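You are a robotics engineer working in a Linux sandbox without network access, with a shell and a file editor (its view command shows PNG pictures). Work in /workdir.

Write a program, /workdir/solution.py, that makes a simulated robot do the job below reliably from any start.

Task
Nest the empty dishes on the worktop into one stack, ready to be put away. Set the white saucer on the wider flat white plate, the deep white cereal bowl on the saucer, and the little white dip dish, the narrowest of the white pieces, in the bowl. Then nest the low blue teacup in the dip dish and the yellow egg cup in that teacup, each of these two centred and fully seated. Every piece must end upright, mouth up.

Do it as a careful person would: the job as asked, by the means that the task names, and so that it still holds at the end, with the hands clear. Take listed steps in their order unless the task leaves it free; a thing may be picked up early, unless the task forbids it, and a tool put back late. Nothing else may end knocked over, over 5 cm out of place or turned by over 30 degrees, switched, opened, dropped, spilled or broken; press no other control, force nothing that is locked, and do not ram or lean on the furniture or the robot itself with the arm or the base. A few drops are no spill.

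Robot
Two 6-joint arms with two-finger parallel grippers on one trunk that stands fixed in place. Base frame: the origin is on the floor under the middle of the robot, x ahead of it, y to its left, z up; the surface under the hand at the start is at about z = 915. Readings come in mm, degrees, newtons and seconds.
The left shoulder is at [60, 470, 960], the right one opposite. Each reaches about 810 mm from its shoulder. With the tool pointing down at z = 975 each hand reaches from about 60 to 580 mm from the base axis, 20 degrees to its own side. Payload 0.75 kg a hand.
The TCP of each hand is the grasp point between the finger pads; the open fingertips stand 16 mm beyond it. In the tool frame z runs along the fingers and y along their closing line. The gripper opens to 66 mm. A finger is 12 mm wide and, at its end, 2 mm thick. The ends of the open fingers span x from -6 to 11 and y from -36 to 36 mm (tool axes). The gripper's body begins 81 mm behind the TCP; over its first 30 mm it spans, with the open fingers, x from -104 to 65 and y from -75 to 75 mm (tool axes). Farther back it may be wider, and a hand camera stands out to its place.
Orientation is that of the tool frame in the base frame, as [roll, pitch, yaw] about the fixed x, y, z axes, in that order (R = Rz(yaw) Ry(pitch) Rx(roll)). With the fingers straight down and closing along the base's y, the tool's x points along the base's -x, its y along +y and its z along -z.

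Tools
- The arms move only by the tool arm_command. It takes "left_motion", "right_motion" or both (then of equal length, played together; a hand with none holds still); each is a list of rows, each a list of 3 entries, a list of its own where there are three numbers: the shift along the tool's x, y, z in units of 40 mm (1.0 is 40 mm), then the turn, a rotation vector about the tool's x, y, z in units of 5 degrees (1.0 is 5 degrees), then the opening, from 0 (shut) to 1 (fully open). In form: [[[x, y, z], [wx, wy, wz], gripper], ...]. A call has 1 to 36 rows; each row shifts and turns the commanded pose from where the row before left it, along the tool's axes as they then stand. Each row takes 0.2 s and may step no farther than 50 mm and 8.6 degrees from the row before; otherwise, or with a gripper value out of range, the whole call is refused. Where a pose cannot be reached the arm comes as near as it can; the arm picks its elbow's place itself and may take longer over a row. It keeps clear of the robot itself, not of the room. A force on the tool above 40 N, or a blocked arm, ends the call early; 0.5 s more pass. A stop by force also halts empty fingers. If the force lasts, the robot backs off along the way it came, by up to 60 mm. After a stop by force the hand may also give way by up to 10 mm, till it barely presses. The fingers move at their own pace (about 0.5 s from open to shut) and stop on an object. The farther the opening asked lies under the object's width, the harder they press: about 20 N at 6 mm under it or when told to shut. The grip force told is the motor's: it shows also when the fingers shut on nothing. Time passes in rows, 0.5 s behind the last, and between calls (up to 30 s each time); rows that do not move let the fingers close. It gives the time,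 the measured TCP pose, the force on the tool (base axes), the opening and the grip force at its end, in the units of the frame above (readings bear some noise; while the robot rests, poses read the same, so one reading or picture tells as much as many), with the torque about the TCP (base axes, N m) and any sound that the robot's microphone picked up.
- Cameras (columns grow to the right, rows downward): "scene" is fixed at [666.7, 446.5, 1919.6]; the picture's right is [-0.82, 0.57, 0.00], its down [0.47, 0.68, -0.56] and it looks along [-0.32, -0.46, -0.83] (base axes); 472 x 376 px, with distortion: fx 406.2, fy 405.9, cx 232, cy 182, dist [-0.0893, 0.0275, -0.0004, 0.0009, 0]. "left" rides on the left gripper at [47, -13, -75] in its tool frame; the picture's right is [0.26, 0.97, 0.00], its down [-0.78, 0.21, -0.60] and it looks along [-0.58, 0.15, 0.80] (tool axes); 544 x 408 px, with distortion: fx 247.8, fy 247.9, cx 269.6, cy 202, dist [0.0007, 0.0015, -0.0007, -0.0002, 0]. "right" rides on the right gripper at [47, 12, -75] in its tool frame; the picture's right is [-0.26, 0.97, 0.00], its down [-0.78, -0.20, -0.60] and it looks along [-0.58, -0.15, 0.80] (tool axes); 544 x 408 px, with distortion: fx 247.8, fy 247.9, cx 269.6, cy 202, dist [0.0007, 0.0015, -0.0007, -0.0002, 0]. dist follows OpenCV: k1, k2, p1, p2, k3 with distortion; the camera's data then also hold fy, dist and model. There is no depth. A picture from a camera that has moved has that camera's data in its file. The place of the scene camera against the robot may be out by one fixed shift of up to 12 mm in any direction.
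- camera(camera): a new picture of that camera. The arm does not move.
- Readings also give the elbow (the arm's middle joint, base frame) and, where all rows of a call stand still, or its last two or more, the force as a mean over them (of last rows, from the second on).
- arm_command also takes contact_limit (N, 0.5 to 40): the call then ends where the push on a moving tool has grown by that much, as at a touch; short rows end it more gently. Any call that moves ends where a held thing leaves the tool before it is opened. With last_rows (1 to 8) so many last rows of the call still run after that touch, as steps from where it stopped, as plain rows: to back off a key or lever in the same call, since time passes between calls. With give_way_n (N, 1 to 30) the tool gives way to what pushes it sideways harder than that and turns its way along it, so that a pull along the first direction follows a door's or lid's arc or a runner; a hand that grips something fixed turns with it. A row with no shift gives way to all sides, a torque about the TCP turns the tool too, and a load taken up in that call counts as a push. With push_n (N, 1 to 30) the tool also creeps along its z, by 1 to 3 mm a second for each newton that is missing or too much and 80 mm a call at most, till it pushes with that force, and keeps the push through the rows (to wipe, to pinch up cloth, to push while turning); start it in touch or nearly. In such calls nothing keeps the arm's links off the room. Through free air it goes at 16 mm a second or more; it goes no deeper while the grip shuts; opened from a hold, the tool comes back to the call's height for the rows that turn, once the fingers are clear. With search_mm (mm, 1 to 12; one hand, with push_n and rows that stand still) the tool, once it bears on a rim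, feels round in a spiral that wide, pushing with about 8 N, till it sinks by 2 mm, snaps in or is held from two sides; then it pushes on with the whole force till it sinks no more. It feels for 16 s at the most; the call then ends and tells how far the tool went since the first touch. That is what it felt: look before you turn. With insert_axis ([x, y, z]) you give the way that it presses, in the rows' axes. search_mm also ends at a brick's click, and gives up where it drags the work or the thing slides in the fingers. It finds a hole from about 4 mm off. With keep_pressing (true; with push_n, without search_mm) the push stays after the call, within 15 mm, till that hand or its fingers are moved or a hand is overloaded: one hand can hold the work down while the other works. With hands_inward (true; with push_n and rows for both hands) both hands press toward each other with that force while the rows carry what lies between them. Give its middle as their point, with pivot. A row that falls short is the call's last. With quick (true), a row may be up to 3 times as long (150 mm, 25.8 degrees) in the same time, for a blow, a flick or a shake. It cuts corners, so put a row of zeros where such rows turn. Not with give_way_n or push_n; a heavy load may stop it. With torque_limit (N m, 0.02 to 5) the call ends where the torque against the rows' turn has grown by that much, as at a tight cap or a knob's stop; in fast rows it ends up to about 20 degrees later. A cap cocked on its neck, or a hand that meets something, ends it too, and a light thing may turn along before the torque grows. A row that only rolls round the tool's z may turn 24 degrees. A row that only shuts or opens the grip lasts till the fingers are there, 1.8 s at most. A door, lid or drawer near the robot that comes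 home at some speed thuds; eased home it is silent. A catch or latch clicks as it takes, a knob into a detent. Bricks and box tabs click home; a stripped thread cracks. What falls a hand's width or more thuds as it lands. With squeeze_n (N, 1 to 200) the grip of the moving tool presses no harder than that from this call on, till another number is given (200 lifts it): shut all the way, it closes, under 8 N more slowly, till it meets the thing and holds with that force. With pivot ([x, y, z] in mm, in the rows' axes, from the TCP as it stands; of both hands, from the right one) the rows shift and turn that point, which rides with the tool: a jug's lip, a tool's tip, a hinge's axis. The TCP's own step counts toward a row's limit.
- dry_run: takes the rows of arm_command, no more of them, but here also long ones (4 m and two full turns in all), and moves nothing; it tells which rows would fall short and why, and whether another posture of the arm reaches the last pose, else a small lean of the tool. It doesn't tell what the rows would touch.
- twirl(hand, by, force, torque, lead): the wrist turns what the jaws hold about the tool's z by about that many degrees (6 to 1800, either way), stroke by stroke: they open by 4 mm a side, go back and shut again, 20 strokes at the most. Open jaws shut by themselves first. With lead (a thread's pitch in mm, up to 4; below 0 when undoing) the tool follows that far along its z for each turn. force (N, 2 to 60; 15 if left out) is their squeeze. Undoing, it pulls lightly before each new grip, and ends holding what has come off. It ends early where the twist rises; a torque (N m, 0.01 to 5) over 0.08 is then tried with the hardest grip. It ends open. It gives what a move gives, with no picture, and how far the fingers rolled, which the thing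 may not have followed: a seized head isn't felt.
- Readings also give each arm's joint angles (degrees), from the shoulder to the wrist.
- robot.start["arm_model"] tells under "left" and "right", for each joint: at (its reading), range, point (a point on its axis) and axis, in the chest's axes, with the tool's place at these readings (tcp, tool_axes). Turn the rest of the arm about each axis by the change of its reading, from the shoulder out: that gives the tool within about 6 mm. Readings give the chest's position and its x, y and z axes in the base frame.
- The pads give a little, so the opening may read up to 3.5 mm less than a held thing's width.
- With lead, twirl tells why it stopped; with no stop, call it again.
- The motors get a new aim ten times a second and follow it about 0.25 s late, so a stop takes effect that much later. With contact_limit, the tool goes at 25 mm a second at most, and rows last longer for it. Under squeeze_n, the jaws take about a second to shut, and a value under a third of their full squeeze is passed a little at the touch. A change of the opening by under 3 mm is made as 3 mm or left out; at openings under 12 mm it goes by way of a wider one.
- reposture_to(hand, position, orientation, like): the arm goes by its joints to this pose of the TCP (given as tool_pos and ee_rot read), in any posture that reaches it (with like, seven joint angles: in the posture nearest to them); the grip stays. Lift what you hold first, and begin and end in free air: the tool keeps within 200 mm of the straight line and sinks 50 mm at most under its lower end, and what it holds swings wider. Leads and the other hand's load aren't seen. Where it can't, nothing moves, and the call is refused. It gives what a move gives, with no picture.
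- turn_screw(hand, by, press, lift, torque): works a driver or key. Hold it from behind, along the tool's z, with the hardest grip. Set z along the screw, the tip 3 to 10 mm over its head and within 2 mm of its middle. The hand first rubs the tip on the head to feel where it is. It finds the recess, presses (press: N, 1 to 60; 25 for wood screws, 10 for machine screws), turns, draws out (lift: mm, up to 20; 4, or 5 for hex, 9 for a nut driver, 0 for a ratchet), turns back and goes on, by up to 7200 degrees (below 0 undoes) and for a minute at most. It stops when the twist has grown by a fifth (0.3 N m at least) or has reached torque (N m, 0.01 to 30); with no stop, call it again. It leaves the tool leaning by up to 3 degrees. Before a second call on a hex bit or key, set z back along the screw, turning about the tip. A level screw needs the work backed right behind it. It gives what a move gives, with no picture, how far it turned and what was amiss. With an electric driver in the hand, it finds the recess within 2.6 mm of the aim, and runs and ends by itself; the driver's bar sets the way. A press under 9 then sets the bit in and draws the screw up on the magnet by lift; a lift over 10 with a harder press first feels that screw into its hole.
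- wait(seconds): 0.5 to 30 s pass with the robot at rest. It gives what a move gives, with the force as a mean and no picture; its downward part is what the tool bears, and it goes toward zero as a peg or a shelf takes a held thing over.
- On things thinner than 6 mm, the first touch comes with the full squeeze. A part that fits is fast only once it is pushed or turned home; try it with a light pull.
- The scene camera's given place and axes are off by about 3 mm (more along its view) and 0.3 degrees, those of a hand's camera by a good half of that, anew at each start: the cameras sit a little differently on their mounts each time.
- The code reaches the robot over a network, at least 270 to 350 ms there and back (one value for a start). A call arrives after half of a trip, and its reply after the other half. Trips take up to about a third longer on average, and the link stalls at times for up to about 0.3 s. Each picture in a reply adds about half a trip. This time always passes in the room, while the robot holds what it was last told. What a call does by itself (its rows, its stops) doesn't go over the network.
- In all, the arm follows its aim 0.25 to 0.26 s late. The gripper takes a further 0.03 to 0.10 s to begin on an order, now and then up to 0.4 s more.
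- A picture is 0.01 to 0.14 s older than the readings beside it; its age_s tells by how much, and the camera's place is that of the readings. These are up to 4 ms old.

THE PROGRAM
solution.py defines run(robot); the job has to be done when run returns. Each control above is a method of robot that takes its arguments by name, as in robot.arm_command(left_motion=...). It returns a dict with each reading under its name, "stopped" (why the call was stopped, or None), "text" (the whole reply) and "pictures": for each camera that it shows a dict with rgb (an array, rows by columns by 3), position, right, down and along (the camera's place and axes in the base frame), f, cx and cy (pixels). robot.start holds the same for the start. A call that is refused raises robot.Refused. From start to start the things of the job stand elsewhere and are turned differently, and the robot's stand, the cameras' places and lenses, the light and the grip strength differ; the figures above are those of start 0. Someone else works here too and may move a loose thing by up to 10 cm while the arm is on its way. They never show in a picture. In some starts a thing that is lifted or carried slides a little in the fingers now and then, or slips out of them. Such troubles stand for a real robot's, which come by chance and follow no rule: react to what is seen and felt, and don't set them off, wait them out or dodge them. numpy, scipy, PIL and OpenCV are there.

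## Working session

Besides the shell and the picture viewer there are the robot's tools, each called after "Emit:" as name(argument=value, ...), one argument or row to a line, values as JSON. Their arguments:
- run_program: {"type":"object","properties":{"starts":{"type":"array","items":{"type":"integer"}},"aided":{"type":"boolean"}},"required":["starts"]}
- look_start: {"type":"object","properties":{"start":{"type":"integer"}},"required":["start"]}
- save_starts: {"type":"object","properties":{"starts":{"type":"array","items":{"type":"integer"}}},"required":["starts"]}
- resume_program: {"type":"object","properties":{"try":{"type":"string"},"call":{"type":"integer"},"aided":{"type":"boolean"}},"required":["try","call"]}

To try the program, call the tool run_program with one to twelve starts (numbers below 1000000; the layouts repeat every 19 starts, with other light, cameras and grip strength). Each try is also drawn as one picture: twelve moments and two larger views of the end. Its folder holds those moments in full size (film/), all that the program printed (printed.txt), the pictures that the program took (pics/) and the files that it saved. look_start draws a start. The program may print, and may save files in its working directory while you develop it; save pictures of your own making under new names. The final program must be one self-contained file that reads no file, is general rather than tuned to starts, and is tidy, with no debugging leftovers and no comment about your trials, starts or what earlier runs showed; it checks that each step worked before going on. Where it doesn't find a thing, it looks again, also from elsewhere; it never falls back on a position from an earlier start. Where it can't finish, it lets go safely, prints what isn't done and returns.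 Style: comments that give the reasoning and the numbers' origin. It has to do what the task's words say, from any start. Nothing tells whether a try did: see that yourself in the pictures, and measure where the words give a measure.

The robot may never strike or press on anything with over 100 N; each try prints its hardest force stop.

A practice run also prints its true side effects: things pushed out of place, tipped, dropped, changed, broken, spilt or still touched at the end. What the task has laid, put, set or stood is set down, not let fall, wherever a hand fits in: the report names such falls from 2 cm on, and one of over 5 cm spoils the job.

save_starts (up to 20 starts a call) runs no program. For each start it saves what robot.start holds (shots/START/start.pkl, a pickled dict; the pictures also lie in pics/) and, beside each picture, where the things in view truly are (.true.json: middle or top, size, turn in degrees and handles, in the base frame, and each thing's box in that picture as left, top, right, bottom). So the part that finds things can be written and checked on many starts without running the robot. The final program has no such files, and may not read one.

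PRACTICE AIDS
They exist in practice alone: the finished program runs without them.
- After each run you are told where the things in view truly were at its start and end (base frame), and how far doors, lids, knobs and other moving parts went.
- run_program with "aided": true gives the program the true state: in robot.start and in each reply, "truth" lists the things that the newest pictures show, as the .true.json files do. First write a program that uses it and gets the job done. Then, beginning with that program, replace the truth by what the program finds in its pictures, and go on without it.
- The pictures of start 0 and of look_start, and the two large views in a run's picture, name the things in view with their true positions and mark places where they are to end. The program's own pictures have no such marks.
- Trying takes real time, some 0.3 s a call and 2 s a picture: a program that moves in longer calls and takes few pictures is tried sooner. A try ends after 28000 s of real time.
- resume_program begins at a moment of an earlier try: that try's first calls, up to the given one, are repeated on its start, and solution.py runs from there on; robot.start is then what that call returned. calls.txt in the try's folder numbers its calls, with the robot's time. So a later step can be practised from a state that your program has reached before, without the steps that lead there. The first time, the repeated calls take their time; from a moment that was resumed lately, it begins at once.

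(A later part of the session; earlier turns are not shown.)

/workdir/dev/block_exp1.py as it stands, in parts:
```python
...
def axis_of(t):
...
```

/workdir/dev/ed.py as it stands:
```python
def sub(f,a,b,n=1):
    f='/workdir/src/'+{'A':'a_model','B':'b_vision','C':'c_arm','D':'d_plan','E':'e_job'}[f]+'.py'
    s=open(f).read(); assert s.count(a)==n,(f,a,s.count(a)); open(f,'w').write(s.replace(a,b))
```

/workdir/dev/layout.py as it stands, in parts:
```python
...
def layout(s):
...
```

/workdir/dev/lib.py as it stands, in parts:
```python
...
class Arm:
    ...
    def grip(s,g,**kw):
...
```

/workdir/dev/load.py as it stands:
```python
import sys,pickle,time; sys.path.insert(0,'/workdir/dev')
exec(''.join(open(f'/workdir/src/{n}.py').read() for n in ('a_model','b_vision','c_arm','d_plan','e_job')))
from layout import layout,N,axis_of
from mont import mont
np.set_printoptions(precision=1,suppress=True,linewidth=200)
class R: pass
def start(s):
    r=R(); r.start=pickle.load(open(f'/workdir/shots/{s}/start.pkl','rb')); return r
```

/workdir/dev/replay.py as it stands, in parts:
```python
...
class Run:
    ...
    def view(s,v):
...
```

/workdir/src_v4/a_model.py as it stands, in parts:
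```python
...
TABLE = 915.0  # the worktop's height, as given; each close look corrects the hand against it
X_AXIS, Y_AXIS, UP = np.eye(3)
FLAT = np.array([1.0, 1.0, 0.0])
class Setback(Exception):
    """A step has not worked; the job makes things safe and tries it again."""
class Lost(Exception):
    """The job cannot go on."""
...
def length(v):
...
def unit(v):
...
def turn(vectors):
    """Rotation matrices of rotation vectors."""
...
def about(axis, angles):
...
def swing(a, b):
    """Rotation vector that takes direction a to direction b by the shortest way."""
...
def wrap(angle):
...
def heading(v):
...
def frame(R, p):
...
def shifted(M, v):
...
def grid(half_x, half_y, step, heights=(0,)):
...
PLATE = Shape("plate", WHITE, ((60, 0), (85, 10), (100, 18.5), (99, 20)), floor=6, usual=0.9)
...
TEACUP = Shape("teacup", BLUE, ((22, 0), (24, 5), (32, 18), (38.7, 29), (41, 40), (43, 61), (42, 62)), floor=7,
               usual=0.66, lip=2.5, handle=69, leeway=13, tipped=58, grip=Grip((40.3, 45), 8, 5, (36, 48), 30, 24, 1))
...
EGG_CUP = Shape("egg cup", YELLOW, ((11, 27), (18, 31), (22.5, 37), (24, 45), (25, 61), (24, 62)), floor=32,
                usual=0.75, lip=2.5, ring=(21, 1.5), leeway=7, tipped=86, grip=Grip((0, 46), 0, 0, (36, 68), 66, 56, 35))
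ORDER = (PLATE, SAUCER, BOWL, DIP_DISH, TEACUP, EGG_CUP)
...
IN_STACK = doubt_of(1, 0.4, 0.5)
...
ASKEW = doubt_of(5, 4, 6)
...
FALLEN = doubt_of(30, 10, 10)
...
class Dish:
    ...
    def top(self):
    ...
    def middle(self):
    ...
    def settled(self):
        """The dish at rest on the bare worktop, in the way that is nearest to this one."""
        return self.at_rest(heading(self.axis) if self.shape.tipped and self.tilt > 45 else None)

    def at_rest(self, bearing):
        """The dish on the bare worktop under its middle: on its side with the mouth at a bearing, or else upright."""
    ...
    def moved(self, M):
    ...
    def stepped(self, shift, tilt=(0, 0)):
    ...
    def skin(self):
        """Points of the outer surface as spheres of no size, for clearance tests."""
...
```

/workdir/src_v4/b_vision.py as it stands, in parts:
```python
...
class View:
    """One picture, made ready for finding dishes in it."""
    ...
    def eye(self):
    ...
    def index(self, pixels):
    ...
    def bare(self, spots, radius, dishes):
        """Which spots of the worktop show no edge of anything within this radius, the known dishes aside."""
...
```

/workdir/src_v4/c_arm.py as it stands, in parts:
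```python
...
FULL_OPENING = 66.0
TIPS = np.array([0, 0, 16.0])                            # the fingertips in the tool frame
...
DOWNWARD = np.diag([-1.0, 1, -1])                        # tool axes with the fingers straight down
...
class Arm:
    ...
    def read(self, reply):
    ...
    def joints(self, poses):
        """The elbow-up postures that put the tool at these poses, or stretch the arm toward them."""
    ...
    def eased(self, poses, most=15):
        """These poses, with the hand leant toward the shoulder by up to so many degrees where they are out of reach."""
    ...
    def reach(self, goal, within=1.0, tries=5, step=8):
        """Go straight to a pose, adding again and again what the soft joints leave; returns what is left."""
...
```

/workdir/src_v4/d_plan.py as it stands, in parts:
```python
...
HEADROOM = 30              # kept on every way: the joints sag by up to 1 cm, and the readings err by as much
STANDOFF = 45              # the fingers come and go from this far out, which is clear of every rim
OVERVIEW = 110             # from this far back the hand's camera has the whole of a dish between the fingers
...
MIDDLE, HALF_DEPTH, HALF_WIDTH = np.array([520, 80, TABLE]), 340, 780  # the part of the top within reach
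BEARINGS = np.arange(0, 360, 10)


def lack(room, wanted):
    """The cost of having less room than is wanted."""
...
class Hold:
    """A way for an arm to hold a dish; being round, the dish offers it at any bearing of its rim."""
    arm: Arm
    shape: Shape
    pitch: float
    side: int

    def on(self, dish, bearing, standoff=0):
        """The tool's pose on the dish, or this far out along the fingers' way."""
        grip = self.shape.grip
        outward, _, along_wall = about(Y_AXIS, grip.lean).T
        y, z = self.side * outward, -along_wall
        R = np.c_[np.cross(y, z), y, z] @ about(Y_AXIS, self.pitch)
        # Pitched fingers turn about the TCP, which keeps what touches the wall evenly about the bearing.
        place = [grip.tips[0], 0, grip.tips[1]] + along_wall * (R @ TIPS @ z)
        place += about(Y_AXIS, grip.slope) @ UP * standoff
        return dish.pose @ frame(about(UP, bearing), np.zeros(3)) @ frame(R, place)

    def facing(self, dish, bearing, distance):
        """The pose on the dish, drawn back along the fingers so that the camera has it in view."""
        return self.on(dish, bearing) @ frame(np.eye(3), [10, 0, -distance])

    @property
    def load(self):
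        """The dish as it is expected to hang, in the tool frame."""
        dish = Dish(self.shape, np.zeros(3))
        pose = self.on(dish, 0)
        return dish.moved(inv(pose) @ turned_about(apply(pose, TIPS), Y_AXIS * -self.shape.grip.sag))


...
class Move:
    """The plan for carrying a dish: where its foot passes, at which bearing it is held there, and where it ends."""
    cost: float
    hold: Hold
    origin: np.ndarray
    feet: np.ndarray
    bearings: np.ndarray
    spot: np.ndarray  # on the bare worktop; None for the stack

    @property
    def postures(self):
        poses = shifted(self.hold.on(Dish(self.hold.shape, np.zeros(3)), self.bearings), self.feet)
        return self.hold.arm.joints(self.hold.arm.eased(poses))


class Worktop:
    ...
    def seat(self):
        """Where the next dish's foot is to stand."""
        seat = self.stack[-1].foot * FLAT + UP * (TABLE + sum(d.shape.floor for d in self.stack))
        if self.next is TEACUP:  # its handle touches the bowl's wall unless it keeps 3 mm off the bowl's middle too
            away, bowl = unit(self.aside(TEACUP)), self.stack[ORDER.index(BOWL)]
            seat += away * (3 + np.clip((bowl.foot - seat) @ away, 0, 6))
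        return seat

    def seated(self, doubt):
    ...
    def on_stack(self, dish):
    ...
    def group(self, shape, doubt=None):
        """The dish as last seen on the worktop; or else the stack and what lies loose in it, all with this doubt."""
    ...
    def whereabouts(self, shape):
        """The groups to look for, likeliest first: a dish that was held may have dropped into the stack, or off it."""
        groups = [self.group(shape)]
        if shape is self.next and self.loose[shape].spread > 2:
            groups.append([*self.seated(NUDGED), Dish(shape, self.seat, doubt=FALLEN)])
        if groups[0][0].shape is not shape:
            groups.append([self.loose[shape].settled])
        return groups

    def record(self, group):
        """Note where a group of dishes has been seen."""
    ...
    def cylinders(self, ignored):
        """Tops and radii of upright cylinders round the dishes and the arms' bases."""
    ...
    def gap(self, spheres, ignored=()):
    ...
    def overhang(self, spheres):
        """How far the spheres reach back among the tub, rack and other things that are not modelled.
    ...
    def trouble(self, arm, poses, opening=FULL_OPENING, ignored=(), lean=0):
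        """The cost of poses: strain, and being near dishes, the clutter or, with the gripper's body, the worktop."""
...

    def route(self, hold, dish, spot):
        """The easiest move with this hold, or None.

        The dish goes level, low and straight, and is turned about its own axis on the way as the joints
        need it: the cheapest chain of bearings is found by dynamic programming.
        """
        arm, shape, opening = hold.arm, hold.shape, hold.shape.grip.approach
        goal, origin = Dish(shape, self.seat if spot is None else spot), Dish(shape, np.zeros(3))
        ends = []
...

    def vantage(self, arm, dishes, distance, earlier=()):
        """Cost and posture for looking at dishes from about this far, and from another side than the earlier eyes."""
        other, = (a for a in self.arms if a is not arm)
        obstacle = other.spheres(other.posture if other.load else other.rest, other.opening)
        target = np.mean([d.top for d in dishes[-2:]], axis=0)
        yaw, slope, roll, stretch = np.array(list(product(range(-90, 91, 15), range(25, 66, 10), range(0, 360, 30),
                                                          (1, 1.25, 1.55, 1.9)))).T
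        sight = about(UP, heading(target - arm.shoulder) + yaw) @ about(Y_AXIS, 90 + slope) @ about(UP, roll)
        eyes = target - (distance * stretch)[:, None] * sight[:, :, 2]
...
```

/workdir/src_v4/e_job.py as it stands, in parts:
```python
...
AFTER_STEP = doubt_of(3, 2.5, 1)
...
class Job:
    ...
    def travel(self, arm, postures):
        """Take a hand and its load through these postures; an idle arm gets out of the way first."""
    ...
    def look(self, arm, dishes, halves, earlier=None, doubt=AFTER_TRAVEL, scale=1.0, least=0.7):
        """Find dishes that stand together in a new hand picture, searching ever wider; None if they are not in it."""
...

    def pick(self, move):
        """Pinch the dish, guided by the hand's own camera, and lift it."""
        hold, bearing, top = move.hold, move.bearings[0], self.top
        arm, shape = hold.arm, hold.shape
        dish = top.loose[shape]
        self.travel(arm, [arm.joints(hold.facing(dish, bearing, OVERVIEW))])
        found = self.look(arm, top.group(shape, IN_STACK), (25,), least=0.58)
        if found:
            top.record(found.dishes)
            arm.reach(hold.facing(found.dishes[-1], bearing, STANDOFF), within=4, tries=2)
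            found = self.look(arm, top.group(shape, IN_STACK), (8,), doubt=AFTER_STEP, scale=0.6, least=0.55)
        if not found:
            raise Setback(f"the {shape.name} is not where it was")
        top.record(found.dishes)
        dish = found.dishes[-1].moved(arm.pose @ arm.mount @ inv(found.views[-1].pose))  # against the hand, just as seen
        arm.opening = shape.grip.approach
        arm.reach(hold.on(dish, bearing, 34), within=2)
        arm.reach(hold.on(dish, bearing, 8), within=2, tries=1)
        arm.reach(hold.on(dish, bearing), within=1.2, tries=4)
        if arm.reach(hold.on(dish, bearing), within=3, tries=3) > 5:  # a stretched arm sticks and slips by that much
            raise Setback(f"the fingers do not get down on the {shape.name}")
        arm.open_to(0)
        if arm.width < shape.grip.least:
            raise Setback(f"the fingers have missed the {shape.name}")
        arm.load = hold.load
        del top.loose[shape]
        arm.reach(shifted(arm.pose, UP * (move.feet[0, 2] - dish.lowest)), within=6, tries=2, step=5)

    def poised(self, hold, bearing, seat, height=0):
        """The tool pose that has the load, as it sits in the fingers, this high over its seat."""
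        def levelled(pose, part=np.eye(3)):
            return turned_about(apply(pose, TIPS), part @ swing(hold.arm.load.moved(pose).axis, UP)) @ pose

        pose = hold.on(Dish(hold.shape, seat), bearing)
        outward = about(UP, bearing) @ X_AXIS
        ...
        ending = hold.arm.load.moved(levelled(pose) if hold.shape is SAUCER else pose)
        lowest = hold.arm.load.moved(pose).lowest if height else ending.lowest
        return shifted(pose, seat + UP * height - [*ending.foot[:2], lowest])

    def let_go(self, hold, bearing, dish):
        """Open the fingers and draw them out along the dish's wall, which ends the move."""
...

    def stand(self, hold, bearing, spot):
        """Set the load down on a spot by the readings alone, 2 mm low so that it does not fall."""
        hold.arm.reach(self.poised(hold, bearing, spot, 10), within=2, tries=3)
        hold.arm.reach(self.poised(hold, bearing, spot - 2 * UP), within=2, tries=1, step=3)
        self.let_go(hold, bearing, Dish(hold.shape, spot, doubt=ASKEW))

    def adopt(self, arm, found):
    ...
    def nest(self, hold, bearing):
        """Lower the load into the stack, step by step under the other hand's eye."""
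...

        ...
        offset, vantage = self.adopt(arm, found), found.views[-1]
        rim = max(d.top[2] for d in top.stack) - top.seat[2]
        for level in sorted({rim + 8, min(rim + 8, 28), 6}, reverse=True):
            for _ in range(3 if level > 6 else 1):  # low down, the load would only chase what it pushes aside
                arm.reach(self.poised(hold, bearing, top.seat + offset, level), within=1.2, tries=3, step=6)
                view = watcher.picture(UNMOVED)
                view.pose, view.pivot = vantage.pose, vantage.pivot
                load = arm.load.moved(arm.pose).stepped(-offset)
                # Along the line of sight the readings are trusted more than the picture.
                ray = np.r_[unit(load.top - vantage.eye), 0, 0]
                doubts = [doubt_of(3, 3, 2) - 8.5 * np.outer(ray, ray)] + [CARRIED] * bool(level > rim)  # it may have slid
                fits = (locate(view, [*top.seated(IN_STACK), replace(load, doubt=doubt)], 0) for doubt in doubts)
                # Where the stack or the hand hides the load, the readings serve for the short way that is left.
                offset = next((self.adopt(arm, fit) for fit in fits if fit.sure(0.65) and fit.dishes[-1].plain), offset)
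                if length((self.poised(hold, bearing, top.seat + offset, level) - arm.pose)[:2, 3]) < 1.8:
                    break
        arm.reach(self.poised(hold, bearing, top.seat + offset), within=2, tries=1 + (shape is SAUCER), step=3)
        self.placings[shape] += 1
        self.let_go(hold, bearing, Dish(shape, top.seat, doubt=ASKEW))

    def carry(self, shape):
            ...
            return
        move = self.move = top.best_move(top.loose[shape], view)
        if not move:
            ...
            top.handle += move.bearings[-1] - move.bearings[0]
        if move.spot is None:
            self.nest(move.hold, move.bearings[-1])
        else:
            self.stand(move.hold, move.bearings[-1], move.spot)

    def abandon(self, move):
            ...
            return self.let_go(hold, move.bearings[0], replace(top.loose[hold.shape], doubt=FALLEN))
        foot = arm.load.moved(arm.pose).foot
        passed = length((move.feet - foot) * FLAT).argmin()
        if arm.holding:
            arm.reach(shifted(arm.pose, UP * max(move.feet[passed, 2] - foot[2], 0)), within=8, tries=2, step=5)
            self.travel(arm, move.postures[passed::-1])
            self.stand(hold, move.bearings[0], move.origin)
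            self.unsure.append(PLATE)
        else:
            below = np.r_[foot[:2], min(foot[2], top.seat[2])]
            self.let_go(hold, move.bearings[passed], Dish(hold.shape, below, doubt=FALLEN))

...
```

```bash
cd /workdir/dev; cat > /tmp/e1.py <<'E'
from ed import sub
sub('A','''    @property
    def spread(self):''','''    @property
    def lying(self):
        return self.shape.tipped > 0 and self.tilt > 45

    @property
    def spread(self):''')
sub('A',"heading(self.axis) if self.shape.tipped and self.tilt > 45 else None","heading(self.axis) if self.lying else None")
sub('D','''    pitch: float
    side: int
''','''    pitch: float
    side: int
    short: float = 0  # the fingers stop this much short on an egg cup that lies, to keep off the worktop
''')
sub('D','''        place = [grip.tips[0], 0, grip.tips[1]] + along_wall * (R @ TIPS @ z)
        place += about(Y_AXIS, grip.slope) @ UP * standoff
        return dish.pose @ frame(about(UP, bearing), np.zeros(3)) @ frame(R, place)
''','''        place = [grip.tips[0], 0, grip.tips[1]] + along_wall * abs(R @ TIPS @ z) - R[:, 2] * FLAT * self.short
        section = dish.pose @ frame(about(UP, bearing), np.zeros(3))
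        way_out = UP if dish.lying else section[..., :3, :3] @ about(Y_AXIS, grip.slope) @ UP
        return shifted(section @ frame(R, place), way_out * standoff)
''')
sub('D','''    """The plan for carrying a dish: where its foot passes, at which bearing it is held there, and where it ends."""
    cost: float
    hold: Hold
    origin: np.ndarray
    feet: np.ndarray
    bearings: np.ndarray
    spot: np.ndarray  # on the bare worktop; None for the stack

    @property
    def postures(self):
        poses = shifted(self.hold.on(Dish(self.hold.shape, np.zeros(3)), self.bearings), self.feet)
        return self.hold.arm.joints(self.hold.arm.eased(poses))
''','''    """The plan for carrying a dish: how it starts, passes and ends, and at which bearing it is held on the way."""
    cost: float
    hold: Hold
    origin: Dish
    way: list
    bearings: np.ndarray
    goal: Dish  # on the bare worktop; None for the stack

    @property
    def postures(self):
        arm = self.hold.arm
        return arm.joints(arm.eased(np.array(list(map(self.hold.on, self.way, self.bearings)))))


def cheapest(moves):
    return min(filter(None, moves), key=lambda move: move.cost, default=None)
''')
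s=open('/workdir/src/d_plan.py').read()
a=s.index('    def route(self'); b=s.index('    def vantage(')
new='''    def grasp(self, hold, dish):
        """The cost of taking or leaving a dish with this hold, at each bearing."""
        arm, opening, poses = hold.arm, hold.shape.grip.approach, hold.on(dish, BEARINGS)
        ignored = [hold.shape] + [d.shape for d in self.stack if self.on_stack(dish)]
        cost = np.maximum(self.trouble(arm, poses, opening, ignored),
                          self.trouble(arm, hold.on(dish, BEARINGS, STANDOFF), opening, ignored, lean=6))
        if dish.lying:  # the lower fingertip has to clear the worktop
            room = poses[:, 2] @ [*TIPS, 1] - abs(poses[:, 2, 1]) * opening / 2 - TABLE
            cost += np.where(room > 1, 4 * lack(room, 14), np.inf)
        # Short reaches sag least, and a wrist near its middle is ready for the next turn.
        postures = arm.joints(poses)
        return cost + (length(arm.chain(postures)[1] - arm.shoulder) / 700) ** 4 + (postures[:, 5] / 200) ** 2

    def route(self, hold, dish, goal):
        """The easiest move with this hold, or None.

        The dish goes low and straight, and is turned about its own axis on the way as the joints
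        need it: the cheapest chain of bearings is found by dynamic programming.
        """
        arm, shape, end = hold.arm, hold.shape, goal or Dish(hold.shape, self.seat)
        first = self.grasp(hold, dish)
        last = self.grasp(hold, end) if first.min() < np.inf else first
        if last.min() == np.inf:
            return None
        first += np.minimum(self.trouble(arm, hold.facing(dish, BEARINGS, OVERVIEW), ignored=[shape]), 20) / 2
        if shape.handle:  # the fingers keep away from it
            first[abs(wrap(BEARINGS - self.handle)) < 50] = np.inf
        tops, radii = self.cylinders([shape])
        hanging = hold.load.moved(hold.on(Dish(shape, np.zeros(3)), 0)).lowest
        way = []
        for foot, axis in np.linspace([dish.foot, dish.axis], [end.foot, end.axis], 13):
            passing = Dish(shape, foot, unit(axis))
            ramps = tops[:, 2] - np.maximum(length((passing.middle - tops) * FLAT) - radii - shape.extent - HEADROOM, 0)
            way.append(passing.stepped(UP * (max(*ramps, TABLE) + HEADROOM - hanging - passing.lowest)))
        table = self.trouble(arm, np.array([hold.on(passing, BEARINGS) for passing in way]), 0, [shape], lean=15)
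        table[1:-1] *= 0.1
        cost, choices = first + table[0] / 2, []
        for row in table[1:]:
            options = np.array([np.roll(cost, step) + 0.025 * step ** 2 for step in range(-2, 3)])
            choices.append(options.argmin(0) - 2)
            cost = options.min(0) + row
        cost += last
        chain = [cost.argmin()]
        for steps in reversed(choices):
            chain.insert(0, (chain[0] - steps[chain[0]]) % len(BEARINGS))
        # The camera is off the fingers' plane, and sees more of a leaning wall from its inner side.
        extra = (hold.side * arm.mount[1, 3] > 0) * shape.grip.lean / 30 + 1.5 * self.failed[hold]
        extra += 0 if dish.lying else (hold.pitch / 36) ** 2
        origin = Dish(shape, np.r_[dish.middle[:2], dish.lowest]) if self.on_stack(dish) else dish.settled
        return Move(cost.min() + extra, hold, origin, way, BEARINGS[chain], goal) if cost.min() < RECKLESS else None

    def plan(self, dish, goal=None):
        """The easiest move that takes the dish to the stack or to a goal on the worktop, or None."""
        most = 156 if goal and goal.lying else dish.shape.grip.pitch[goal is not None and not self.on_stack(dish)]
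        pitches = {0, most, -most, *range(12, most, 12), *range(-12, -most, -12)}
        return cheapest(self.route(Hold(arm, dish.shape, pitch, side, 9 * dish.lying), dish, goal)
                        for arm, pitch, side in product(self.arms, pitches, (1, -1)))

    def bare_spots(self, dish, view):
        """Where the dish could stop on its way to the stack, the likeliest by distance first."""
        def stretch(*ends):
            # An arm works best about 450 mm from its shoulder.
            return min(sum(((length(end - arm.shoulder) - 450) / 200) ** 4 for end in ends) for arm in self.arms)

        spots = MIDDLE + grid(220, 600, 25)
        skins = Dish(dish.shape, np.zeros(3)).skin() + np.insert(spots, 3, 0, 1)[:, None]
        front = min(d.foot[0] - d.shape.radius for d in self.places)  # the top is sure to reach this far
        margin = dish.shape.radius + 20  # the dish is set down by the readings, which err by up to 15 mm
        free = (view.bare(spots, margin, self.places) & (spots[:, 0] > front + margin)
                & (self.gap(skins, [dish.shape]) > HEADROOM) & (self.overhang(skins) < 0))
        return sorted(spots[free], key=lambda spot: stretch(dish.foot, spot) + stretch(spot, self.seat))

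    def relays(self, dish, goals):
        """Moves to some of these goals, each charged with the next: on to the stack, or standing the dish up."""
        def relay(goal):
            move = self.plan(dish, goal)
            onward = move and self.plan(goal, goal.at_rest(None) if goal.lying else None)
            return onward and replace(move, cost=move.cost + onward.cost + HANDLING * (1 + goal.lying))

        return islice(filter(None, map(relay, goals[:60])), 12)

    def best_move(self, dish, view):
        """The move to the stack; if that is awkward, perhaps one to a spot on the way there; or None.

        A far dish is known only to within 3 cm as yet, so it is tried even if it seems that much out of reach.
        """
        inward = unit(min((arm.shoulder - dish.foot for arm in self.arms), key=length) * FLAT)
        standing = [Dish(dish.shape, spot) for spot in self.bare_spots(dish, view)]
        # An egg cup that lies with its mouth turned away has to be fetched nearer before it can be stood up.
        lying = [goal.at_rest(heading(dish.axis) + veer) for goal in standing[:3 * dish.lying] for veer in (0, 60, -60)]
        for nearer in (dish.stepped(inward * by) for by in (0, 15, 30)):
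            move = self.plan(nearer)
            for goals in (standing, lying):
                if not move or move.cost > HANDLING + 3:
                    move = cheapest([move, *self.relays(nearer, goals)])
            if move:
                return move
        return None

'''
open('/workdir/src/d_plan.py','w').write(s[:a]+new+s[b:])
sub('D',"BEARINGS = np.arange(0, 360, 10)\n","BEARINGS = np.arange(0, 360, 10)\nHANDLING, RECKLESS = 8, 40\n")
E
python3 /tmp/e1.py
cat > tplan.py <<'E'
from load import *
for s in map(int,sys.argv[1:]) if len(sys.argv)>1 else range(19):
    r=start(s); job=Job(r); top=job.top; th=layout(s); t0=time.time()
    for sh,n in zip(ORDER,N):
        top.places.append(Dish(sh,np.r_[axis_of(th[n])[:2],TABLE])); top.record(top.places[-1:])
    top.handle=th['teacup']['yaw']; view=View(r.start['pictures']['scene']); line=f'{s:2d}'
    for sh in ORDER[1:]:
        d=top.plan(top.loose[sh]); m=top.best_move(top.loose[sh],view)
        if not m: line+=' NONE'; break
        if m.goal:
            line+=f' ({m.hold.arm.side[0]}{m.hold.pitch} {m.cost:.1f} d{d and round(d.cost)} {m.goal.foot[0]:.0f},{m.goal.foot[1]:.0f} r{min(length(top.loose[sh].foot-a.shoulder) for a in top.arms):.0f})'; top.record([m.goal]); m=top.plan(top.loose[sh])
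        line+=f' |{m.hold.arm.side[0]}{m.hold.pitch} {m.cost:.1f}'
        top.loose.pop(sh); top.stack.append(Dish(sh,top.seat))
    print(line,f'{time.time()-t0:.0f}s',flush=True)
E
export OMP_NUM_THREADS=1 OPENBLAS_NUM_THREADS=1; (python3 tplan.py 0 1 2 3 4 5 6 7 8 9 > /tmp/p1.txt 2>&1 &  python3 tplan.py 10 11 12 13 14 15 16 17 18 > /tmp/p2.txt 2>&1; wait); cat /tmp/p1.txt /tmp/p2.txt
```

```text
Traceback (most recent call last):
  File "/workdir/dev/tplan.py", line 10, in <module>
    if m.goal:
       ^^^^^^
AttributeError: 'Move' object has no attribute 'goal'
Traceback (most recent call last):
  File "/workdir/dev/tplan.py", line 10, in <module>
    if m.goal:
       ^^^^^^
AttributeError: 'Move' object has no attribute 'goal'Traceback (most recent call last):
  File "/tmp/e1.py", line 1, in <module>
    from ed import sub
ModuleNotFoundError: No module named 'ed'
```

```bash
cd /workdir/dev; export PYTHONPATH=/workdir/dev; python3 /tmp/e1.py
export OMP_NUM_THREADS=1 OPENBLAS_NUM_THREADS=1; (python3 tplan.py 0 1 2 3 4 5 6 7 8 9 > /tmp/p1.txt 2>&1 &  python3 tplan.py 10 11 12 13 14 15 16 17 18 > /tmp/p2.txt 2>&1; wait); cat /tmp/p1.txt /tmp/p2.txt
```

```text
Traceback (most recent call last):
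  File "/workdir/dev/tplan.py", line 1, in <module>
    from load import *
  File "/workdir/dev/load.py", line 2, in <module>
    exec(''.join(open(f'/workdir/src/{n}.py').read() for n in ('a_model','b_vision','c_arm','d_plan','e_job')))
    ~~~~^^^^^^^^^^^^^^^^^^^^^^^^^^^^^^^^^^^^^^^^^^^^^^^^^^^^^^^^^^^^^^^^^^^^^^^^^^^^^^^^^^^^^^^^^^^^^^^^^^^^^^^
  File "<string>", line 19, in <module>
ModuleNotFoundError: No module named 'cv2'
Traceback (most recent call last):
  File "/workdir/dev/tplan.py", line 1, in <module>
    from load import *
  File "/workdir/dev/load.py", line 2, in <module>
    exec(''.join(open(f'/workdir/src/{n}.py').read() for n in ('a_model','b_vision','c_arm','d_plan','e_job')))
    ~~~~^^^^^^^^^^^^^^^^^^^^^^^^^^^^^^^^^^^^^^^^^^^^^^^^^^^^^^^^^^^^^^^^^^^^^^^^^^^^^^^^^^^^^^^^^^^^^^^^^^^^^^^
  File "<string>", line 19, in <module>
ModuleNotFoundError: No module named 'cv2'
```

```bash
cd /workdir/dev; echo $PYTHONPATH; grep -c "def relays" ../src/d_plan.py
export OMP_NUM_THREADS=1 OPENBLAS_NUM_THREADS=1; (python3 tplan.py 0 1 2 3 4 5 6 7 8 9 > /tmp/p1.txt 2>&1 &  python3 tplan.py 10 11 12 13 14 15 16 17 18 > /tmp/p2.txt 2>&1; wait); cat /tmp/p1.txt /tmp/p2.txt
```

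```text
1
 0 |l0 2.5 |r0 0.3 |r-12 0.6 |l-36 4.2 |r-36 2.5 2s
 1 |l0 0.7 |r0 0.6 |r-24 1.2 |l-24 1.2 (r-60 14.3 dNone 370,-145 r718) |r-36 1.4 6s
 2 |l0 2.4 |r0 0.4 |r-24 1.2 |l-36 1.8 (r-48 13.3 dNone 420,-195 r699) |r-36 1.4 6s
 3 |l0 0.7 |r-24 0.9 |r-24 3.9 |l-36 1.9 (r-60 17.8 dNone 445,-270 r736) |r-36 3.6 5s
 4 |l0 1.0 |r-12 0.9 |r-24 6.1 |l-36 1.8 (r-60 16.9 dNone 420,-220 r733) |r-36 3.1 5s
 5 |l0 0.6 |r-12 0.8 (r-36 12.3 dNone 320,-70 r658) |l-24 1.9 |l-12 0.8 (r-48 13.6 dNone 320,-70 r704) |l-36 1.5 9s
 6 |r0 2.2 |r0 0.5 |r-24 1.5 |l-36 1.6 (r-68 18.3 dNone 445,-220 r738) |r-36 1.5 5s
 7 |l0 1.6 |r0 0.3 |r-12 0.9 |l-36 4.3 (r-48 12.6 dNone 445,-270 r693) |r-24 0.8 7s
 8 |l0 1.6 |r0 0.4 |r-24 1.4 (l-36 12.7 dNone 370,105 r630) |r-36 3.0 |r-36 1.5 14s
 9 |r0 2.5 |r0 0.3 |r-12 0.9 (l-48 12.7 dNone 345,30 r690) |r-24 1.0 (r-68 18.5 dNone 470,-345 r748) |r-24 0.8 9s
10 |l0 1.2 |r0 0.3 |r-12 0.6 |l-36 2.8 |r-36 1.6 2s
11 |r0 1.3 |r0 0.4 |r-24 1.1 |l-36 6.3 |r-36 2.4 2s
12 |l0 4.1 |r0 0.5 |r-24 2.2 (l-48 12.8 dNone 395,30 r680) |r-36 1.6 (r-60 14.7 dNone 470,-320 r721) |r-36 1.5 13s
13 |l0 0.7 |r0 0.7 |r-24 2.7 |l-24 1.2 |l-36 3.1 2s
14 |l0 1.2 |r0 0.4 |r-12 1.0 |l-36 1.9 (r-48 12.8 dNone 420,-220 r700) |r-24 0.9 6s
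15 |l0 0.7 |r0 0.7 |r-24 3.6 |l-12 1.1 (r-68 18.9 dNone 345,-295 r741) |r-36 1.9 5s
16 |l0 1.1 |r0 0.5 |r-24 2.0 |l-24 1.5 (r-60 15.3 dNone 320,-120 r733) |r-36 1.6 5s
17 |l0 2.2 |r-36 3.7 (r-36 10.6 dNone 345,-45 r626) |l-24 1.1 |l-24 1.2 (r-68 17.8 dNone 320,55 r735) |l-24 1.2 17s
18 |l0 0.6 |l0 0.3 |l-24 1.3 |l-24 0.8 |l-36 1.3 2s
```

```bash
cd /workdir/dev; cat > /tmp/e2.py <<'E'
import sys; sys.path.insert(0,'/workdir/dev')
from ed import sub
sub('E','''    def pick(self, move):
        """Pinch the dish, guided by the hand's own camera, and lift it."""
        hold, bearing, top = move.hold, move.bearings[0], self.top
        arm, shape = hold.arm, hold.shape
        dish = top.loose[shape]
        self.travel(arm, [arm.joints(hold.facing(dish, bearing, OVERVIEW))])
        found = self.look(arm, top.group(shape, IN_STACK), (25,), least=0.58)
        if found:
            top.record(found.dishes)
            arm.reach(hold.facing(found.dishes[-1], bearing, STANDOFF), within=4, tries=2)
            found = self.look(arm, top.group(shape, IN_STACK), (8,), doubt=AFTER_STEP, scale=0.6, least=0.55)
        if not found:
            raise Setback(f"the {shape.name} is not where it was")
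        top.record(found.dishes)
        dish = found.dishes[-1].moved(arm.pose @ arm.mount @ inv(found.views[-1].pose))  # against the hand, just as seen
''','''    def face(self, arm, shape, half, **how):
        """Look at the dish before the fingers; returns it as it stands against the hand."""
        found = self.look(arm, self.top.group(shape, IN_STACK), (half,), **how)
        if not found:
            self.unsure.append(shape)
            raise Setback(f"the {shape.name} is not where it was")
        self.top.record(found.dishes)
        return found.dishes[-1].moved(arm.pose @ arm.mount @ inv(found.views[-1].pose))

    def tip_back(self, cup):
        """Tip a teacup that lies back onto its foot, with the shut fingers."""
        arm, R = self.top.fingertip_for(cup)
        self.travel(arm, [arm.joints(arm.eased(stroke(cup, R)[0] @ frame(np.eye(3), [0, 0, -OVERVIEW])))])
        cup = self.face(arm, cup.shape, 25, least=0.58)
        start, end = stroke(cup, R)
        self.unsure.append(cup.shape)
        arm.opening = 0
        try:
            arm.reach(shifted(start, UP * 35), within=4, tries=2)
            arm.reach(start, within=3, tries=3)
            arm.reach(end, within=6, tries=1, step=3)
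            self.top.record([cup.at_rest(None).stepped((end - start)[:3, 3] / 2)])
            arm.reach(shifted(end, UP * STANDOFF), within=10, tries=2, step=5)
        finally:
            arm.opening = FULL_OPENING

    def pick(self, move):
        """Pinch the dish, guided by the hand's own camera, and lift it."""
        hold, bearing, top = move.hold, move.bearings[0], self.top
        arm, shape = hold.arm, hold.shape
        self.travel(arm, [arm.joints(hold.facing(top.loose[shape], bearing, OVERVIEW))])
        dish = self.face(arm, shape, 25, least=0.58)
        arm.reach(hold.facing(dish, bearing, STANDOFF), within=4, tries=2)
        dish = self.face(arm, shape, 8, doubt=AFTER_STEP, scale=0.6, least=0.55)
''')
sub('E',"UP * (move.feet[0, 2] - dish.lowest)","UP * (move.way[0].lowest - dish.lowest)")
sub('E','''swing(hold.arm.load.moved(pose).axis, UP)) @ pose

        pose = hold.on(Dish(hold.shape, seat), bearing)''','''swing(hold.arm.load.moved(pose).axis, seat.axis)) @ pose

        pose = hold.on(seat, bearing)''')
sub('E',"return shifted(pose, seat + UP * height - [*ending.foot[:2], lowest])","return shifted(pose, (seat.foot - ending.foot) * FLAT + UP * (seat.lowest + height - lowest))")
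sub('E','''    def stand(self, hold, bearing, spot):
        """Set the load down on a spot by the readings alone, 2 mm low so that it does not fall."""
        hold.arm.reach(self.poised(hold, bearing, spot, 10), within=2, tries=3)
        hold.arm.reach(self.poised(hold, bearing, spot - 2 * UP), within=2, tries=1, step=3)
        self.let_go(hold, bearing, Dish(hold.shape, spot, doubt=ASKEW))
''','''    def set_down(self, hold, bearing, goal):
        """Set the load down by the readings alone, 2 mm low so that it does not fall."""
        hold.arm.reach(self.poised(hold, bearing, goal, 10), within=2, tries=3)
        hold.arm.reach(self.poised(hold, bearing, goal.stepped(-2 * UP)), within=2, tries=1, step=3)
        self.let_go(hold, bearing, replace(goal, doubt=ASKEW))
''')
sub('E',"top.seat + offset","top.seat.stepped(offset)",3)
sub('E',"- top.seat[2]\n","- top.seat.foot[2]\n")
sub('E',"Dish(shape, top.seat, doubt=ASKEW)","replace(top.seat, doubt=ASKEW)")
sub('E','''        move = self.move = top.best_move''','''        if shape is TEACUP and top.loose[shape].lying:
            return self.tip_back(top.loose[shape])
        move = self.move = top.best_move''')
sub('E','''        if move.spot is None:
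            self.nest(move.hold, move.bearings[-1])
        else:
            self.stand(move.hold, move.bearings[-1], move.spot)
''','''        if move.goal:
            self.set_down(move.hold, move.bearings[-1], move.goal)
        else:
            self.nest(move.hold, move.bearings[-1])
''')
sub('E','''        foot = arm.load.moved(arm.pose).foot
        passed = length((move.feet - foot) * FLAT).argmin()
        if arm.holding:
            arm.reach(shifted(arm.pose, UP * max(move.feet[passed, 2] - foot[2], 0)), within=8, tries=2, step=5)
            self.travel(arm, move.postures[passed::-1])
            self.stand(hold, move.bearings[0], move.origin)
            self.unsure.append(PLATE)
        else:
            below = np.r_[foot[:2], min(foot[2], top.seat[2])]
''','''        load = arm.load.moved(arm.pose)
        passed = length(move.postures - arm.posture).argmin()
        if arm.holding:
            arm.reach(shifted(arm.pose, UP * max(move.way[passed].lowest - load.lowest, 0)), within=8, tries=2, step=5)
            self.travel(arm, move.postures[passed::-1])
            self.set_down(hold, move.bearings[0], move.origin)
            self.unsure.append(PLATE)
        else:
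            below = np.r_[load.middle[:2], min(load.lowest, top.seat.foot[2])]
''')
sub('D','''        """Where the next dish's foot is to stand."""
        seat = self.stack[-1].foot * FLAT + UP * (TABLE + sum(d.shape.floor for d in self.stack))''','''        """The next dish, as it is to be set down."""
        foot = self.stack[-1].foot * FLAT + UP * (TABLE + sum(d.shape.floor for d in self.stack))''')
sub('D','''            seat += away * (3 + np.clip((bowl.foot - seat) @ away, 0, 6))
        return seat
''','''            foot += away * (3 + np.clip((bowl.foot - foot) @ away, 0, 6))
        return Dish(self.next, foot)
''')
sub('D',"Dish(shape, self.seat, doubt=FALLEN)","replace(self.seat, doubt=FALLEN)")
sub('D',"goal or Dish(hold.shape, self.seat)","goal or self.seat")
sub('D',"stretch(spot, self.seat))","stretch(spot, self.seat.foot))")
sub('D','''def cheapest(moves):''','''def stroke(cup, R):
    """First and last pose of the push that tips a teacup back from its side.

    Its weight acts 9 mm from the edge of its foot, so it falls upright once the top of its rim has gone
    back by 25 mm.  The fingers meet the rim 22 mm above their tips.
    """
    crest = cup.top + cup.shape.radius * unit(UP - cup.axis * cup.axis[2])
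    return np.array([frame(R, crest + unit(cup.axis * FLAT) * ahead + R @ ([0, 0, 22] - TIPS)) for ahead in (30, -35)])


def cheapest(moves):''')
sub('D','''    def vantage(self, arm,''','''    def fingertip_for(self, cup):
        """The arm and the hand's orientation that are easiest for tipping the teacup back."""
        yaw, lean, roll = np.array(list(product(range(-45, 46, 15), range(0, 61, 10), range(0, 360, 30)))).T
        options = []
        for arm in self.arms:
            R = about(UP, heading(cup.foot - arm.shoulder) + yaw) @ about(Y_AXIS, -lean) @ DOWNWARD @ about(UP, roll)
            poses = stroke(cup, R)
            cost = self.trouble(arm, np.array([*poses, *shifted(poses, UP * 35)]), 0, [cup.shape]).max(0)
            cost += (lean / 30) ** 2 + (length(arm.joints(poses[0]) - arm.rest) / 130) ** 2
            options.append((cost.min(), arm, R[cost.argmin()]))
        cost, arm, R = min(options, key=lambda option: option[0])
        if cost > RECKLESS:
            raise Lost("the teacup lies where no hand can right it")
        return arm, R

    def vantage(self, arm,''')
E
python3 /tmp/e2.py; sed -i 's/top.stack.append(Dish(sh,top.seat))/top.stack.append(top.seat)/' tplan.py
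cat > tlieplan.py <<'E'
from load import *
rng=np.random.default_rng(int(sys.argv[1]))
for s in rng.permutation(19):
  for sh in (TEACUP,EGG_CUP):
    r=start(s); job=Job(r); top=job.top; th=layout(s); t0=time.time()
    for q,n in zip(ORDER,N):
        top.places.append(Dish(q,np.r_[axis_of(th[n])[:2],TABLE])); top.record(top.places[-1:])
    top.handle=th['teacup']['yaw']; view=View(r.start['pictures']['scene'])
    while top.next is not sh: top.loose.pop(top.next); top.stack.append(top.seat)
    a=top.loose[sh].foot; b=top.stack[0].foot
    while True:
        p=a+(b-a)*rng.uniform(0,.3)+rng.normal(size=3)*FLAT*(25 if sh is TEACUP else 50)
        if length(p-b)>100+sh.radius and p[0]>300 and p[0]<a[0]+20: break
    az=rng.uniform(0,360); d=Dish(sh,p).at_rest(az); top.loose[sh]=d; top.places.append(d); top.handle=az+rng.choice([-55,55])
    near=min(top.arms,key=lambda a:length(p-a.shoulder))
    line=f'{s:2d} {sh.name[:3]} {p[:2]} r{length(p-near.shoulder):.0f} az{wrap(az-heading(p-near.shoulder)):.0f}'
    if sh is TEACUP:
        try:
            arm,R=top.fingertip_for(d); line+=f' {arm.side} lean{np.degrees(np.arccos(-R[2,2])):.0f} {arm.joints(stroke(d,R)[0]).round()}'
        except Lost as e: line+=' LOST'
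    else:
      for k in range(3):
        m=top.best_move(d,view)
        if not m: line+=' NONE'; break
        arm=m.hold.arm; P=m.hold.on(d,m.bearings[0]); Q=m.postures
        line+=f' | {arm.side[0]} p{m.hold.pitch} c{m.cost:.1f} b{wrap(m.bearings[0]-heading(d.axis)):.0f} f{np.degrees(np.arccos(-P[2,2])):.0f} dq{abs(np.diff(np.vstack([arm.joints(P),Q]),axis=0)).max():.0f}'
        if not m.goal: break
        d=m.goal; top.loose[sh]=d; line+=f' ->{d.foot[0]:.0f},{d.foot[1]:.0f} t{d.tilt:.0f}'
    print(line,f'{time.time()-t0:.0f}s',flush=True)
E
export OMP_NUM_THREADS=1 OPENBLAS_NUM_THREADS=1; (timeout 500 python3 tlieplan.py 1 > /tmp/p1.txt 2>&1 &  timeout 500 python3 tlieplan.py 2 > /tmp/p2.txt 2>&1; wait); cat /tmp/p1.txt /tmp/p2.txt | sort -k2,2 -s | sed -E 's/ +/ /g; s/\. / /g'
```

```text
 1 egg [637.4 -88.1] r694 az-40 | r p-132 c21.6 b117 f52 dq19 ->383,-142 t86 | r p-36 c5.4 b107 f52 dq12 11s
10 egg [ 630.3 -229.2] r621 az142 | r p36 c1.0 b85 f50 dq11 0s
18 egg [598.9 292.6] r569 az-47 | l p-120 c18.4 b-75 f37 dq9 ->338,130 t86 | l p36 c4.4 b-65 f54 dq10 13s
16 egg [ 678 -109.1] r717 az68 | r p-144 c41.0 b-129 f66 dq29 ->450,-276 t86 | r p-60 c10.5 b81 f27 dq10 ->320,-120 t0 | r p-36 c1.6 b150 f36 dq17 31s
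 7 egg [ 673 -245.9] r654 az154 | r p36 c1.1 b86 f50 dq12 0s
11 egg [ 560.4 -154.7] r593 az-116 | r p-36 c9.9 b123 f57 dq18 0s
12 egg [ 734.4 -157.7] r745 az-23 | r p-144 c39.4 b-72 f60 dq28 ->454,-269 t86 | r p-60 c10.2 b98 f27 dq13 ->495,-445 t0 | r p-36 c1.5 b110 f36 dq11 31s
17 egg [596.8 14.8] r705 az-28 | l p-132 c49.4 b-62 f53 dq17 ->459,334 t86 | l p-68 c18.0 b98 f20 dq14 ->420,255 t0 | l p-24 c1.1 b50 f24 dq18 22s
15 egg [672.5 -61.3] r738 az13 | r p-144 c47.5 b54 f65 dq48 ->429,-275 t86 | r p36 c6.0 b-106 f52 dq11 17s
 2 egg [ 602.7 -106.7] r655 az79 | r p-120 c23.1 b57 f46 dq11 ->507,-399 t86 | r p36 c1.9 b-93 f50 dq8 12s
 3 egg [ 608.7 -114.8] r655 az143 | r p36 c7.1 b-116 f54 dq15 0s
 4 egg [ 670.3 -144.5] r693 az78 | r p132 c25.5 b-126 f57 dq16 ->454,-275 t86 | r p36 c5.7 b-106 f52 dq9 26s
 5 egg [574.9 -93.6] r640 az-57 | r p-132 c19.2 b111 f50 dq11 ->291,-59 t86 | r p36 c6.1 b-69 f53 dq10 13s
 8 egg [ 532.5 -198.8] r547 az-40 | r p108 c21.5 b-70 f30 dq20 ->460,-266 t86 | r p-60 c10.3 b-80 f28 dq13 ->495,-445 t0 | r p-36 c1.5 b110 f36 dq10 20s
 0 egg [ 584.7 -301.4] r553 az-8 | r p-108 c18.7 b-90 f22 dq16 ->425,-221 t86 | r p-60 c9.9 b90 f26 dq13 ->470,-345 t0 | r p-12 c0.5 b120 f12 dq5 20s
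 9 egg [ 764.6 -288 ] r729 az-111 NONE 23s
14 egg [ 620.6 -114.6] r665 az-20 | r p-132 c19.8 b-72 f49 dq15 ->424,-222 t86 | r p-68 c10.8 b98 f20 dq10 ->470,-320 t0 | r p-24 c0.9 b130 f24 dq9 19s
13 egg [494 85.9] r581 az90 | l p96 c26.8 b-108 f21 dq24 ->430,176 t86 | l p36 c1.2 b-98 f50 dq23 15s
 6 egg [625.6 -80.1] r689 az-57 | r p-120 c23.6 b122 f46 dq18 ->441,-214 t86 | r p-60 c10.4 b92 f26 dq15 ->470,-345 t0 | r p-36 c1.5 b-60 f36 dq12 19s
 6 egg [574 -53.5] r663 az86 | r p-120 c24.5 b55 f47 dq16 ->488,-320 t86 | r p36 c2.1 b-95 f50 dq9 12s
17 egg [636.3 2 ] r744 az-163 | l p36 c27.1 b102 f51 dq18 12s
 7 egg [ 559 -154.3] r592 az106 | r p96 c21.0 b71 f21 dq15 ->518,-390 t86 | r p36 c1.0 b-89 f50 dq10 16s
10 egg [ 627.1 -294.8] r595 az19 | r p-120 c17.7 b84 f34 dq11 ->498,-401 t86 | r p36 c1.8 b74 f52 dq10 12s
 2 egg [615.9 -84.9] r678 az72 | r p-132 c24.1 b53 f57 dq12 ->504,-375 t86 | r p36 c2.0 b-97 f50 dq10 10s
11 egg [ 618.8 -197.4] r624 az-24 | r p-132 c22.8 b88 f46 dq14 ->428,-219 t86 | r p-60 c10.8 b98 f27 dq15 ->445,-270 t0 | r p-36 c1.3 b130 f36 dq6 18s
 0 egg [ 614.8 -187.8] r624 az176 | r p36 c1.7 b-73 f52 dq19 0s
16 egg [ 676 -115.3] r712 az-169 | r p36 c3.2 b-91 f50 dq20 0s
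18 egg [536.1 271.3] r518 az13 | l p-120 c17.7 b-91 f34 dq13 ->300,81 t86 | l p36 c0.7 b-81 f51 dq9 12s
15 egg [681.8 -70.3] r741 az-32 | r p-144 c47.9 b109 f60 dq30 ->364,-271 t86 | r p-120 c18.4 b89 f34 dq21 ->380,-297 t86 | r p-60 c11.7 b79 f28 dq23 ->370,-295 t0 49s
 9 egg [ 769.9 -299.8] r731 az156 | r p36 c2.8 b81 f51 dq14 0s
12 egg [ 638.4 -240 ] r624 az-116 | r p48 c12.3 b-66 f44 dq14 ->495,-445 t0 | r p-36 c1.5 b110 f36 dq11 14s
 5 egg [574.6 -28.4] r680 az137 | l p36 c3.9 b-68 f53 dq14 0s
13 egg [533.7 34.6] r645 az128 | l p72 c26.3 b65 f29 dq11 ->445,187 t86 | l p36 c2.1 b-105 f52 dq47 15s
14 egg [547.1 -56.1] r641 az28 | r p-132 c20.8 b-79 f47 dq8 ->459,-324 t86 | r p-60 c11.4 b-109 f31 dq13 ->420,-220 t0 | r p-24 c0.9 b140 f24 dq13 25s
 3 egg [684.6 -80.3] r738 az-28 | r p-132 c24.1 b-54 f56 dq19 ->378,-144 t86 | r p-48 c12.2 b96 f38 dq15 ->445,-270 t0 | r p-36 c3.6 b130 f36 dq8 42s
 4 egg [555.6 -50.8] r651 az20 | r p-132 c22.5 b109 f49 dq12 ->461,-272 t86 | r p36 c4.1 b-101 f51 dq11 12s
 8 egg [ 468.5 -215.8] r483 az33 | r p-132 c20.8 b115 f51 dq16 ->488,-320 t86 | r p36 c2.3 b-105 f52 dq10 12s
 1 egg [531.8 -78.3] r615 az-119 | r p-68 c13.5 b-70 f26 dq18 ->420,-220 t0 | r p-36 c1.4 b140 f36 dq12 15s
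 1 tea [496.1 313.1] r466 az93 left lean20 [-19 10 92 10 61 90.] 0s
10 tea [444.4 99.4] r536 az33 left lean30 [-47 25 72 18 58 -68.] 0s
18 tea [453.3 569.7] r408 az-72 left lean40 [ 19 -6 118 -33 37 -38.] 0s
16 tea [519.2 166.2] r552 az63 left lean20 [-30 30 61 -2 69 7.] 0s
 7 tea [503.4 108.7] r574 az117 left lean30 [-35 21 78 -4 51 8.] 0s
11 tea [513.9 244.2] r509 az-3 left lean40 [-22 14 92 -20 37 31.] 0s
12 tea [598.3 21 ] r702 az175 LOST 0s
17 tea [472.8 259.5] r465 az-72 left lean0 [-31 24 69 0 87 -7.] 0s
15 tea [466.9 208.2] r486 az125 left lean10 [-28 15 82 -4 73 -67.] 0s
 2 tea [447.1 117.5] r526 az-15 left lean30 [-49 24 73 21 60 -15.] 0s
 3 tea [548.4 275.1] r528 az-123 left lean20 [-26 17 81 2 62 23.] 0s
 4 tea [577.4 290.6] r549 az-64 left lean30 [-23 22 76 4 52 -9.] 0s
 5 tea [454.1 210.1] r474 az-102 left lean10 [-39 16 82 4 73 35.] 0s
 8 tea [558.1 48 ] r655 az177 left lean50 [-40 25 80 -1 25 1.] 0s
 0 tea [471.5 59.9] r583 az51 left lean30 [-44 32 61 7 58 15.] 0s
 9 tea [492.4 -11.9] r632 az156 left lean50 [-52 29 74 11 28 -14.] 0s
14 tea [499.8 155.9] r542 az22 left lean30 [-34 24 73 -2 53 4.] 0s
13 tea [448.7 207.7] r471 az90 left lean10 [-31 16 82 2 73 -39.] 0s
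 6 tea [465.4 274.1] r453 az10 left lean20 [-22 13 88 -7 61 51.] 0s
 6 tea [489.5 243.4] r488 az-104 left lean20 [-35 12 88 10 62 62.] 0s
17 tea [537.2 301.1] r508 az-109 left lean20 [-24 15 85 3 61 22.] 0s
 7 tea [510.2 112.3] r577 az161 left lean30 [-37 18 82 -2 50 3.] 0s
10 tea [460.3 113.2] r538 az104 left lean20 [-41 23 73 10 67 31.] 0s
 2 tea [413.7 136.6] r488 az31 left lean20 [-45 20 77 11 66 -3.] 0s
11 tea [489.4 225 ] r497 az144 left lean20 [-27 9 92 -2 58 35.] 0s
 0 tea [468.5 40.7] r594 az149 left lean40 [-44 18 87 -4 36 6.] 0s
16 tea [559.4 206.2] r567 az-7 left lean30 [-28 30 64 1 56 29.] 0s
18 tea [481.3 618 ] r449 az-90 left lean20 [ 19 7 96 -10 60 -60.] 0s
15 tea [455.2 213.8] r473 az-70 left lean10 [-39 20 75 6 77 -70.] 0s
 9 tea [531.8 -24.8] r650 az-109 right lean50 [ 43 30 73 -20 30 -34.] 0s
12 tea [572 21.6] r682 az96 left lean50 [-37 38 58 -9 34 11.] 0s
 5 tea [475.1 228.7] r482 az-95 left lean20 [-38 12 88 10 62 1.] 0s
13 tea [478 183.2] r509 az58 left lean20 [-33 21 76 4 64 48.] 0s
14 tea [491.5 107.7] r565 az-145 left lean30 [-43 17 84 3 49 -6.] 0s
 3 tea [566.9 387.2] r516 az-0 left lean20 [-9 25 69 0 66 60.] 0s
 4 tea [554.8 219.3] r556 az-118 left lean20 [-31 23 71 2 65 23.] 0s
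 8 tea [566.2 105.8] r625 az-147 left lean40 [-38 24 77 4 39 -6.] 0s
 1 tea [468.6 304 ] r443 az153 left lean20 [-17 -0 105 -9 57 56.] 0s
```

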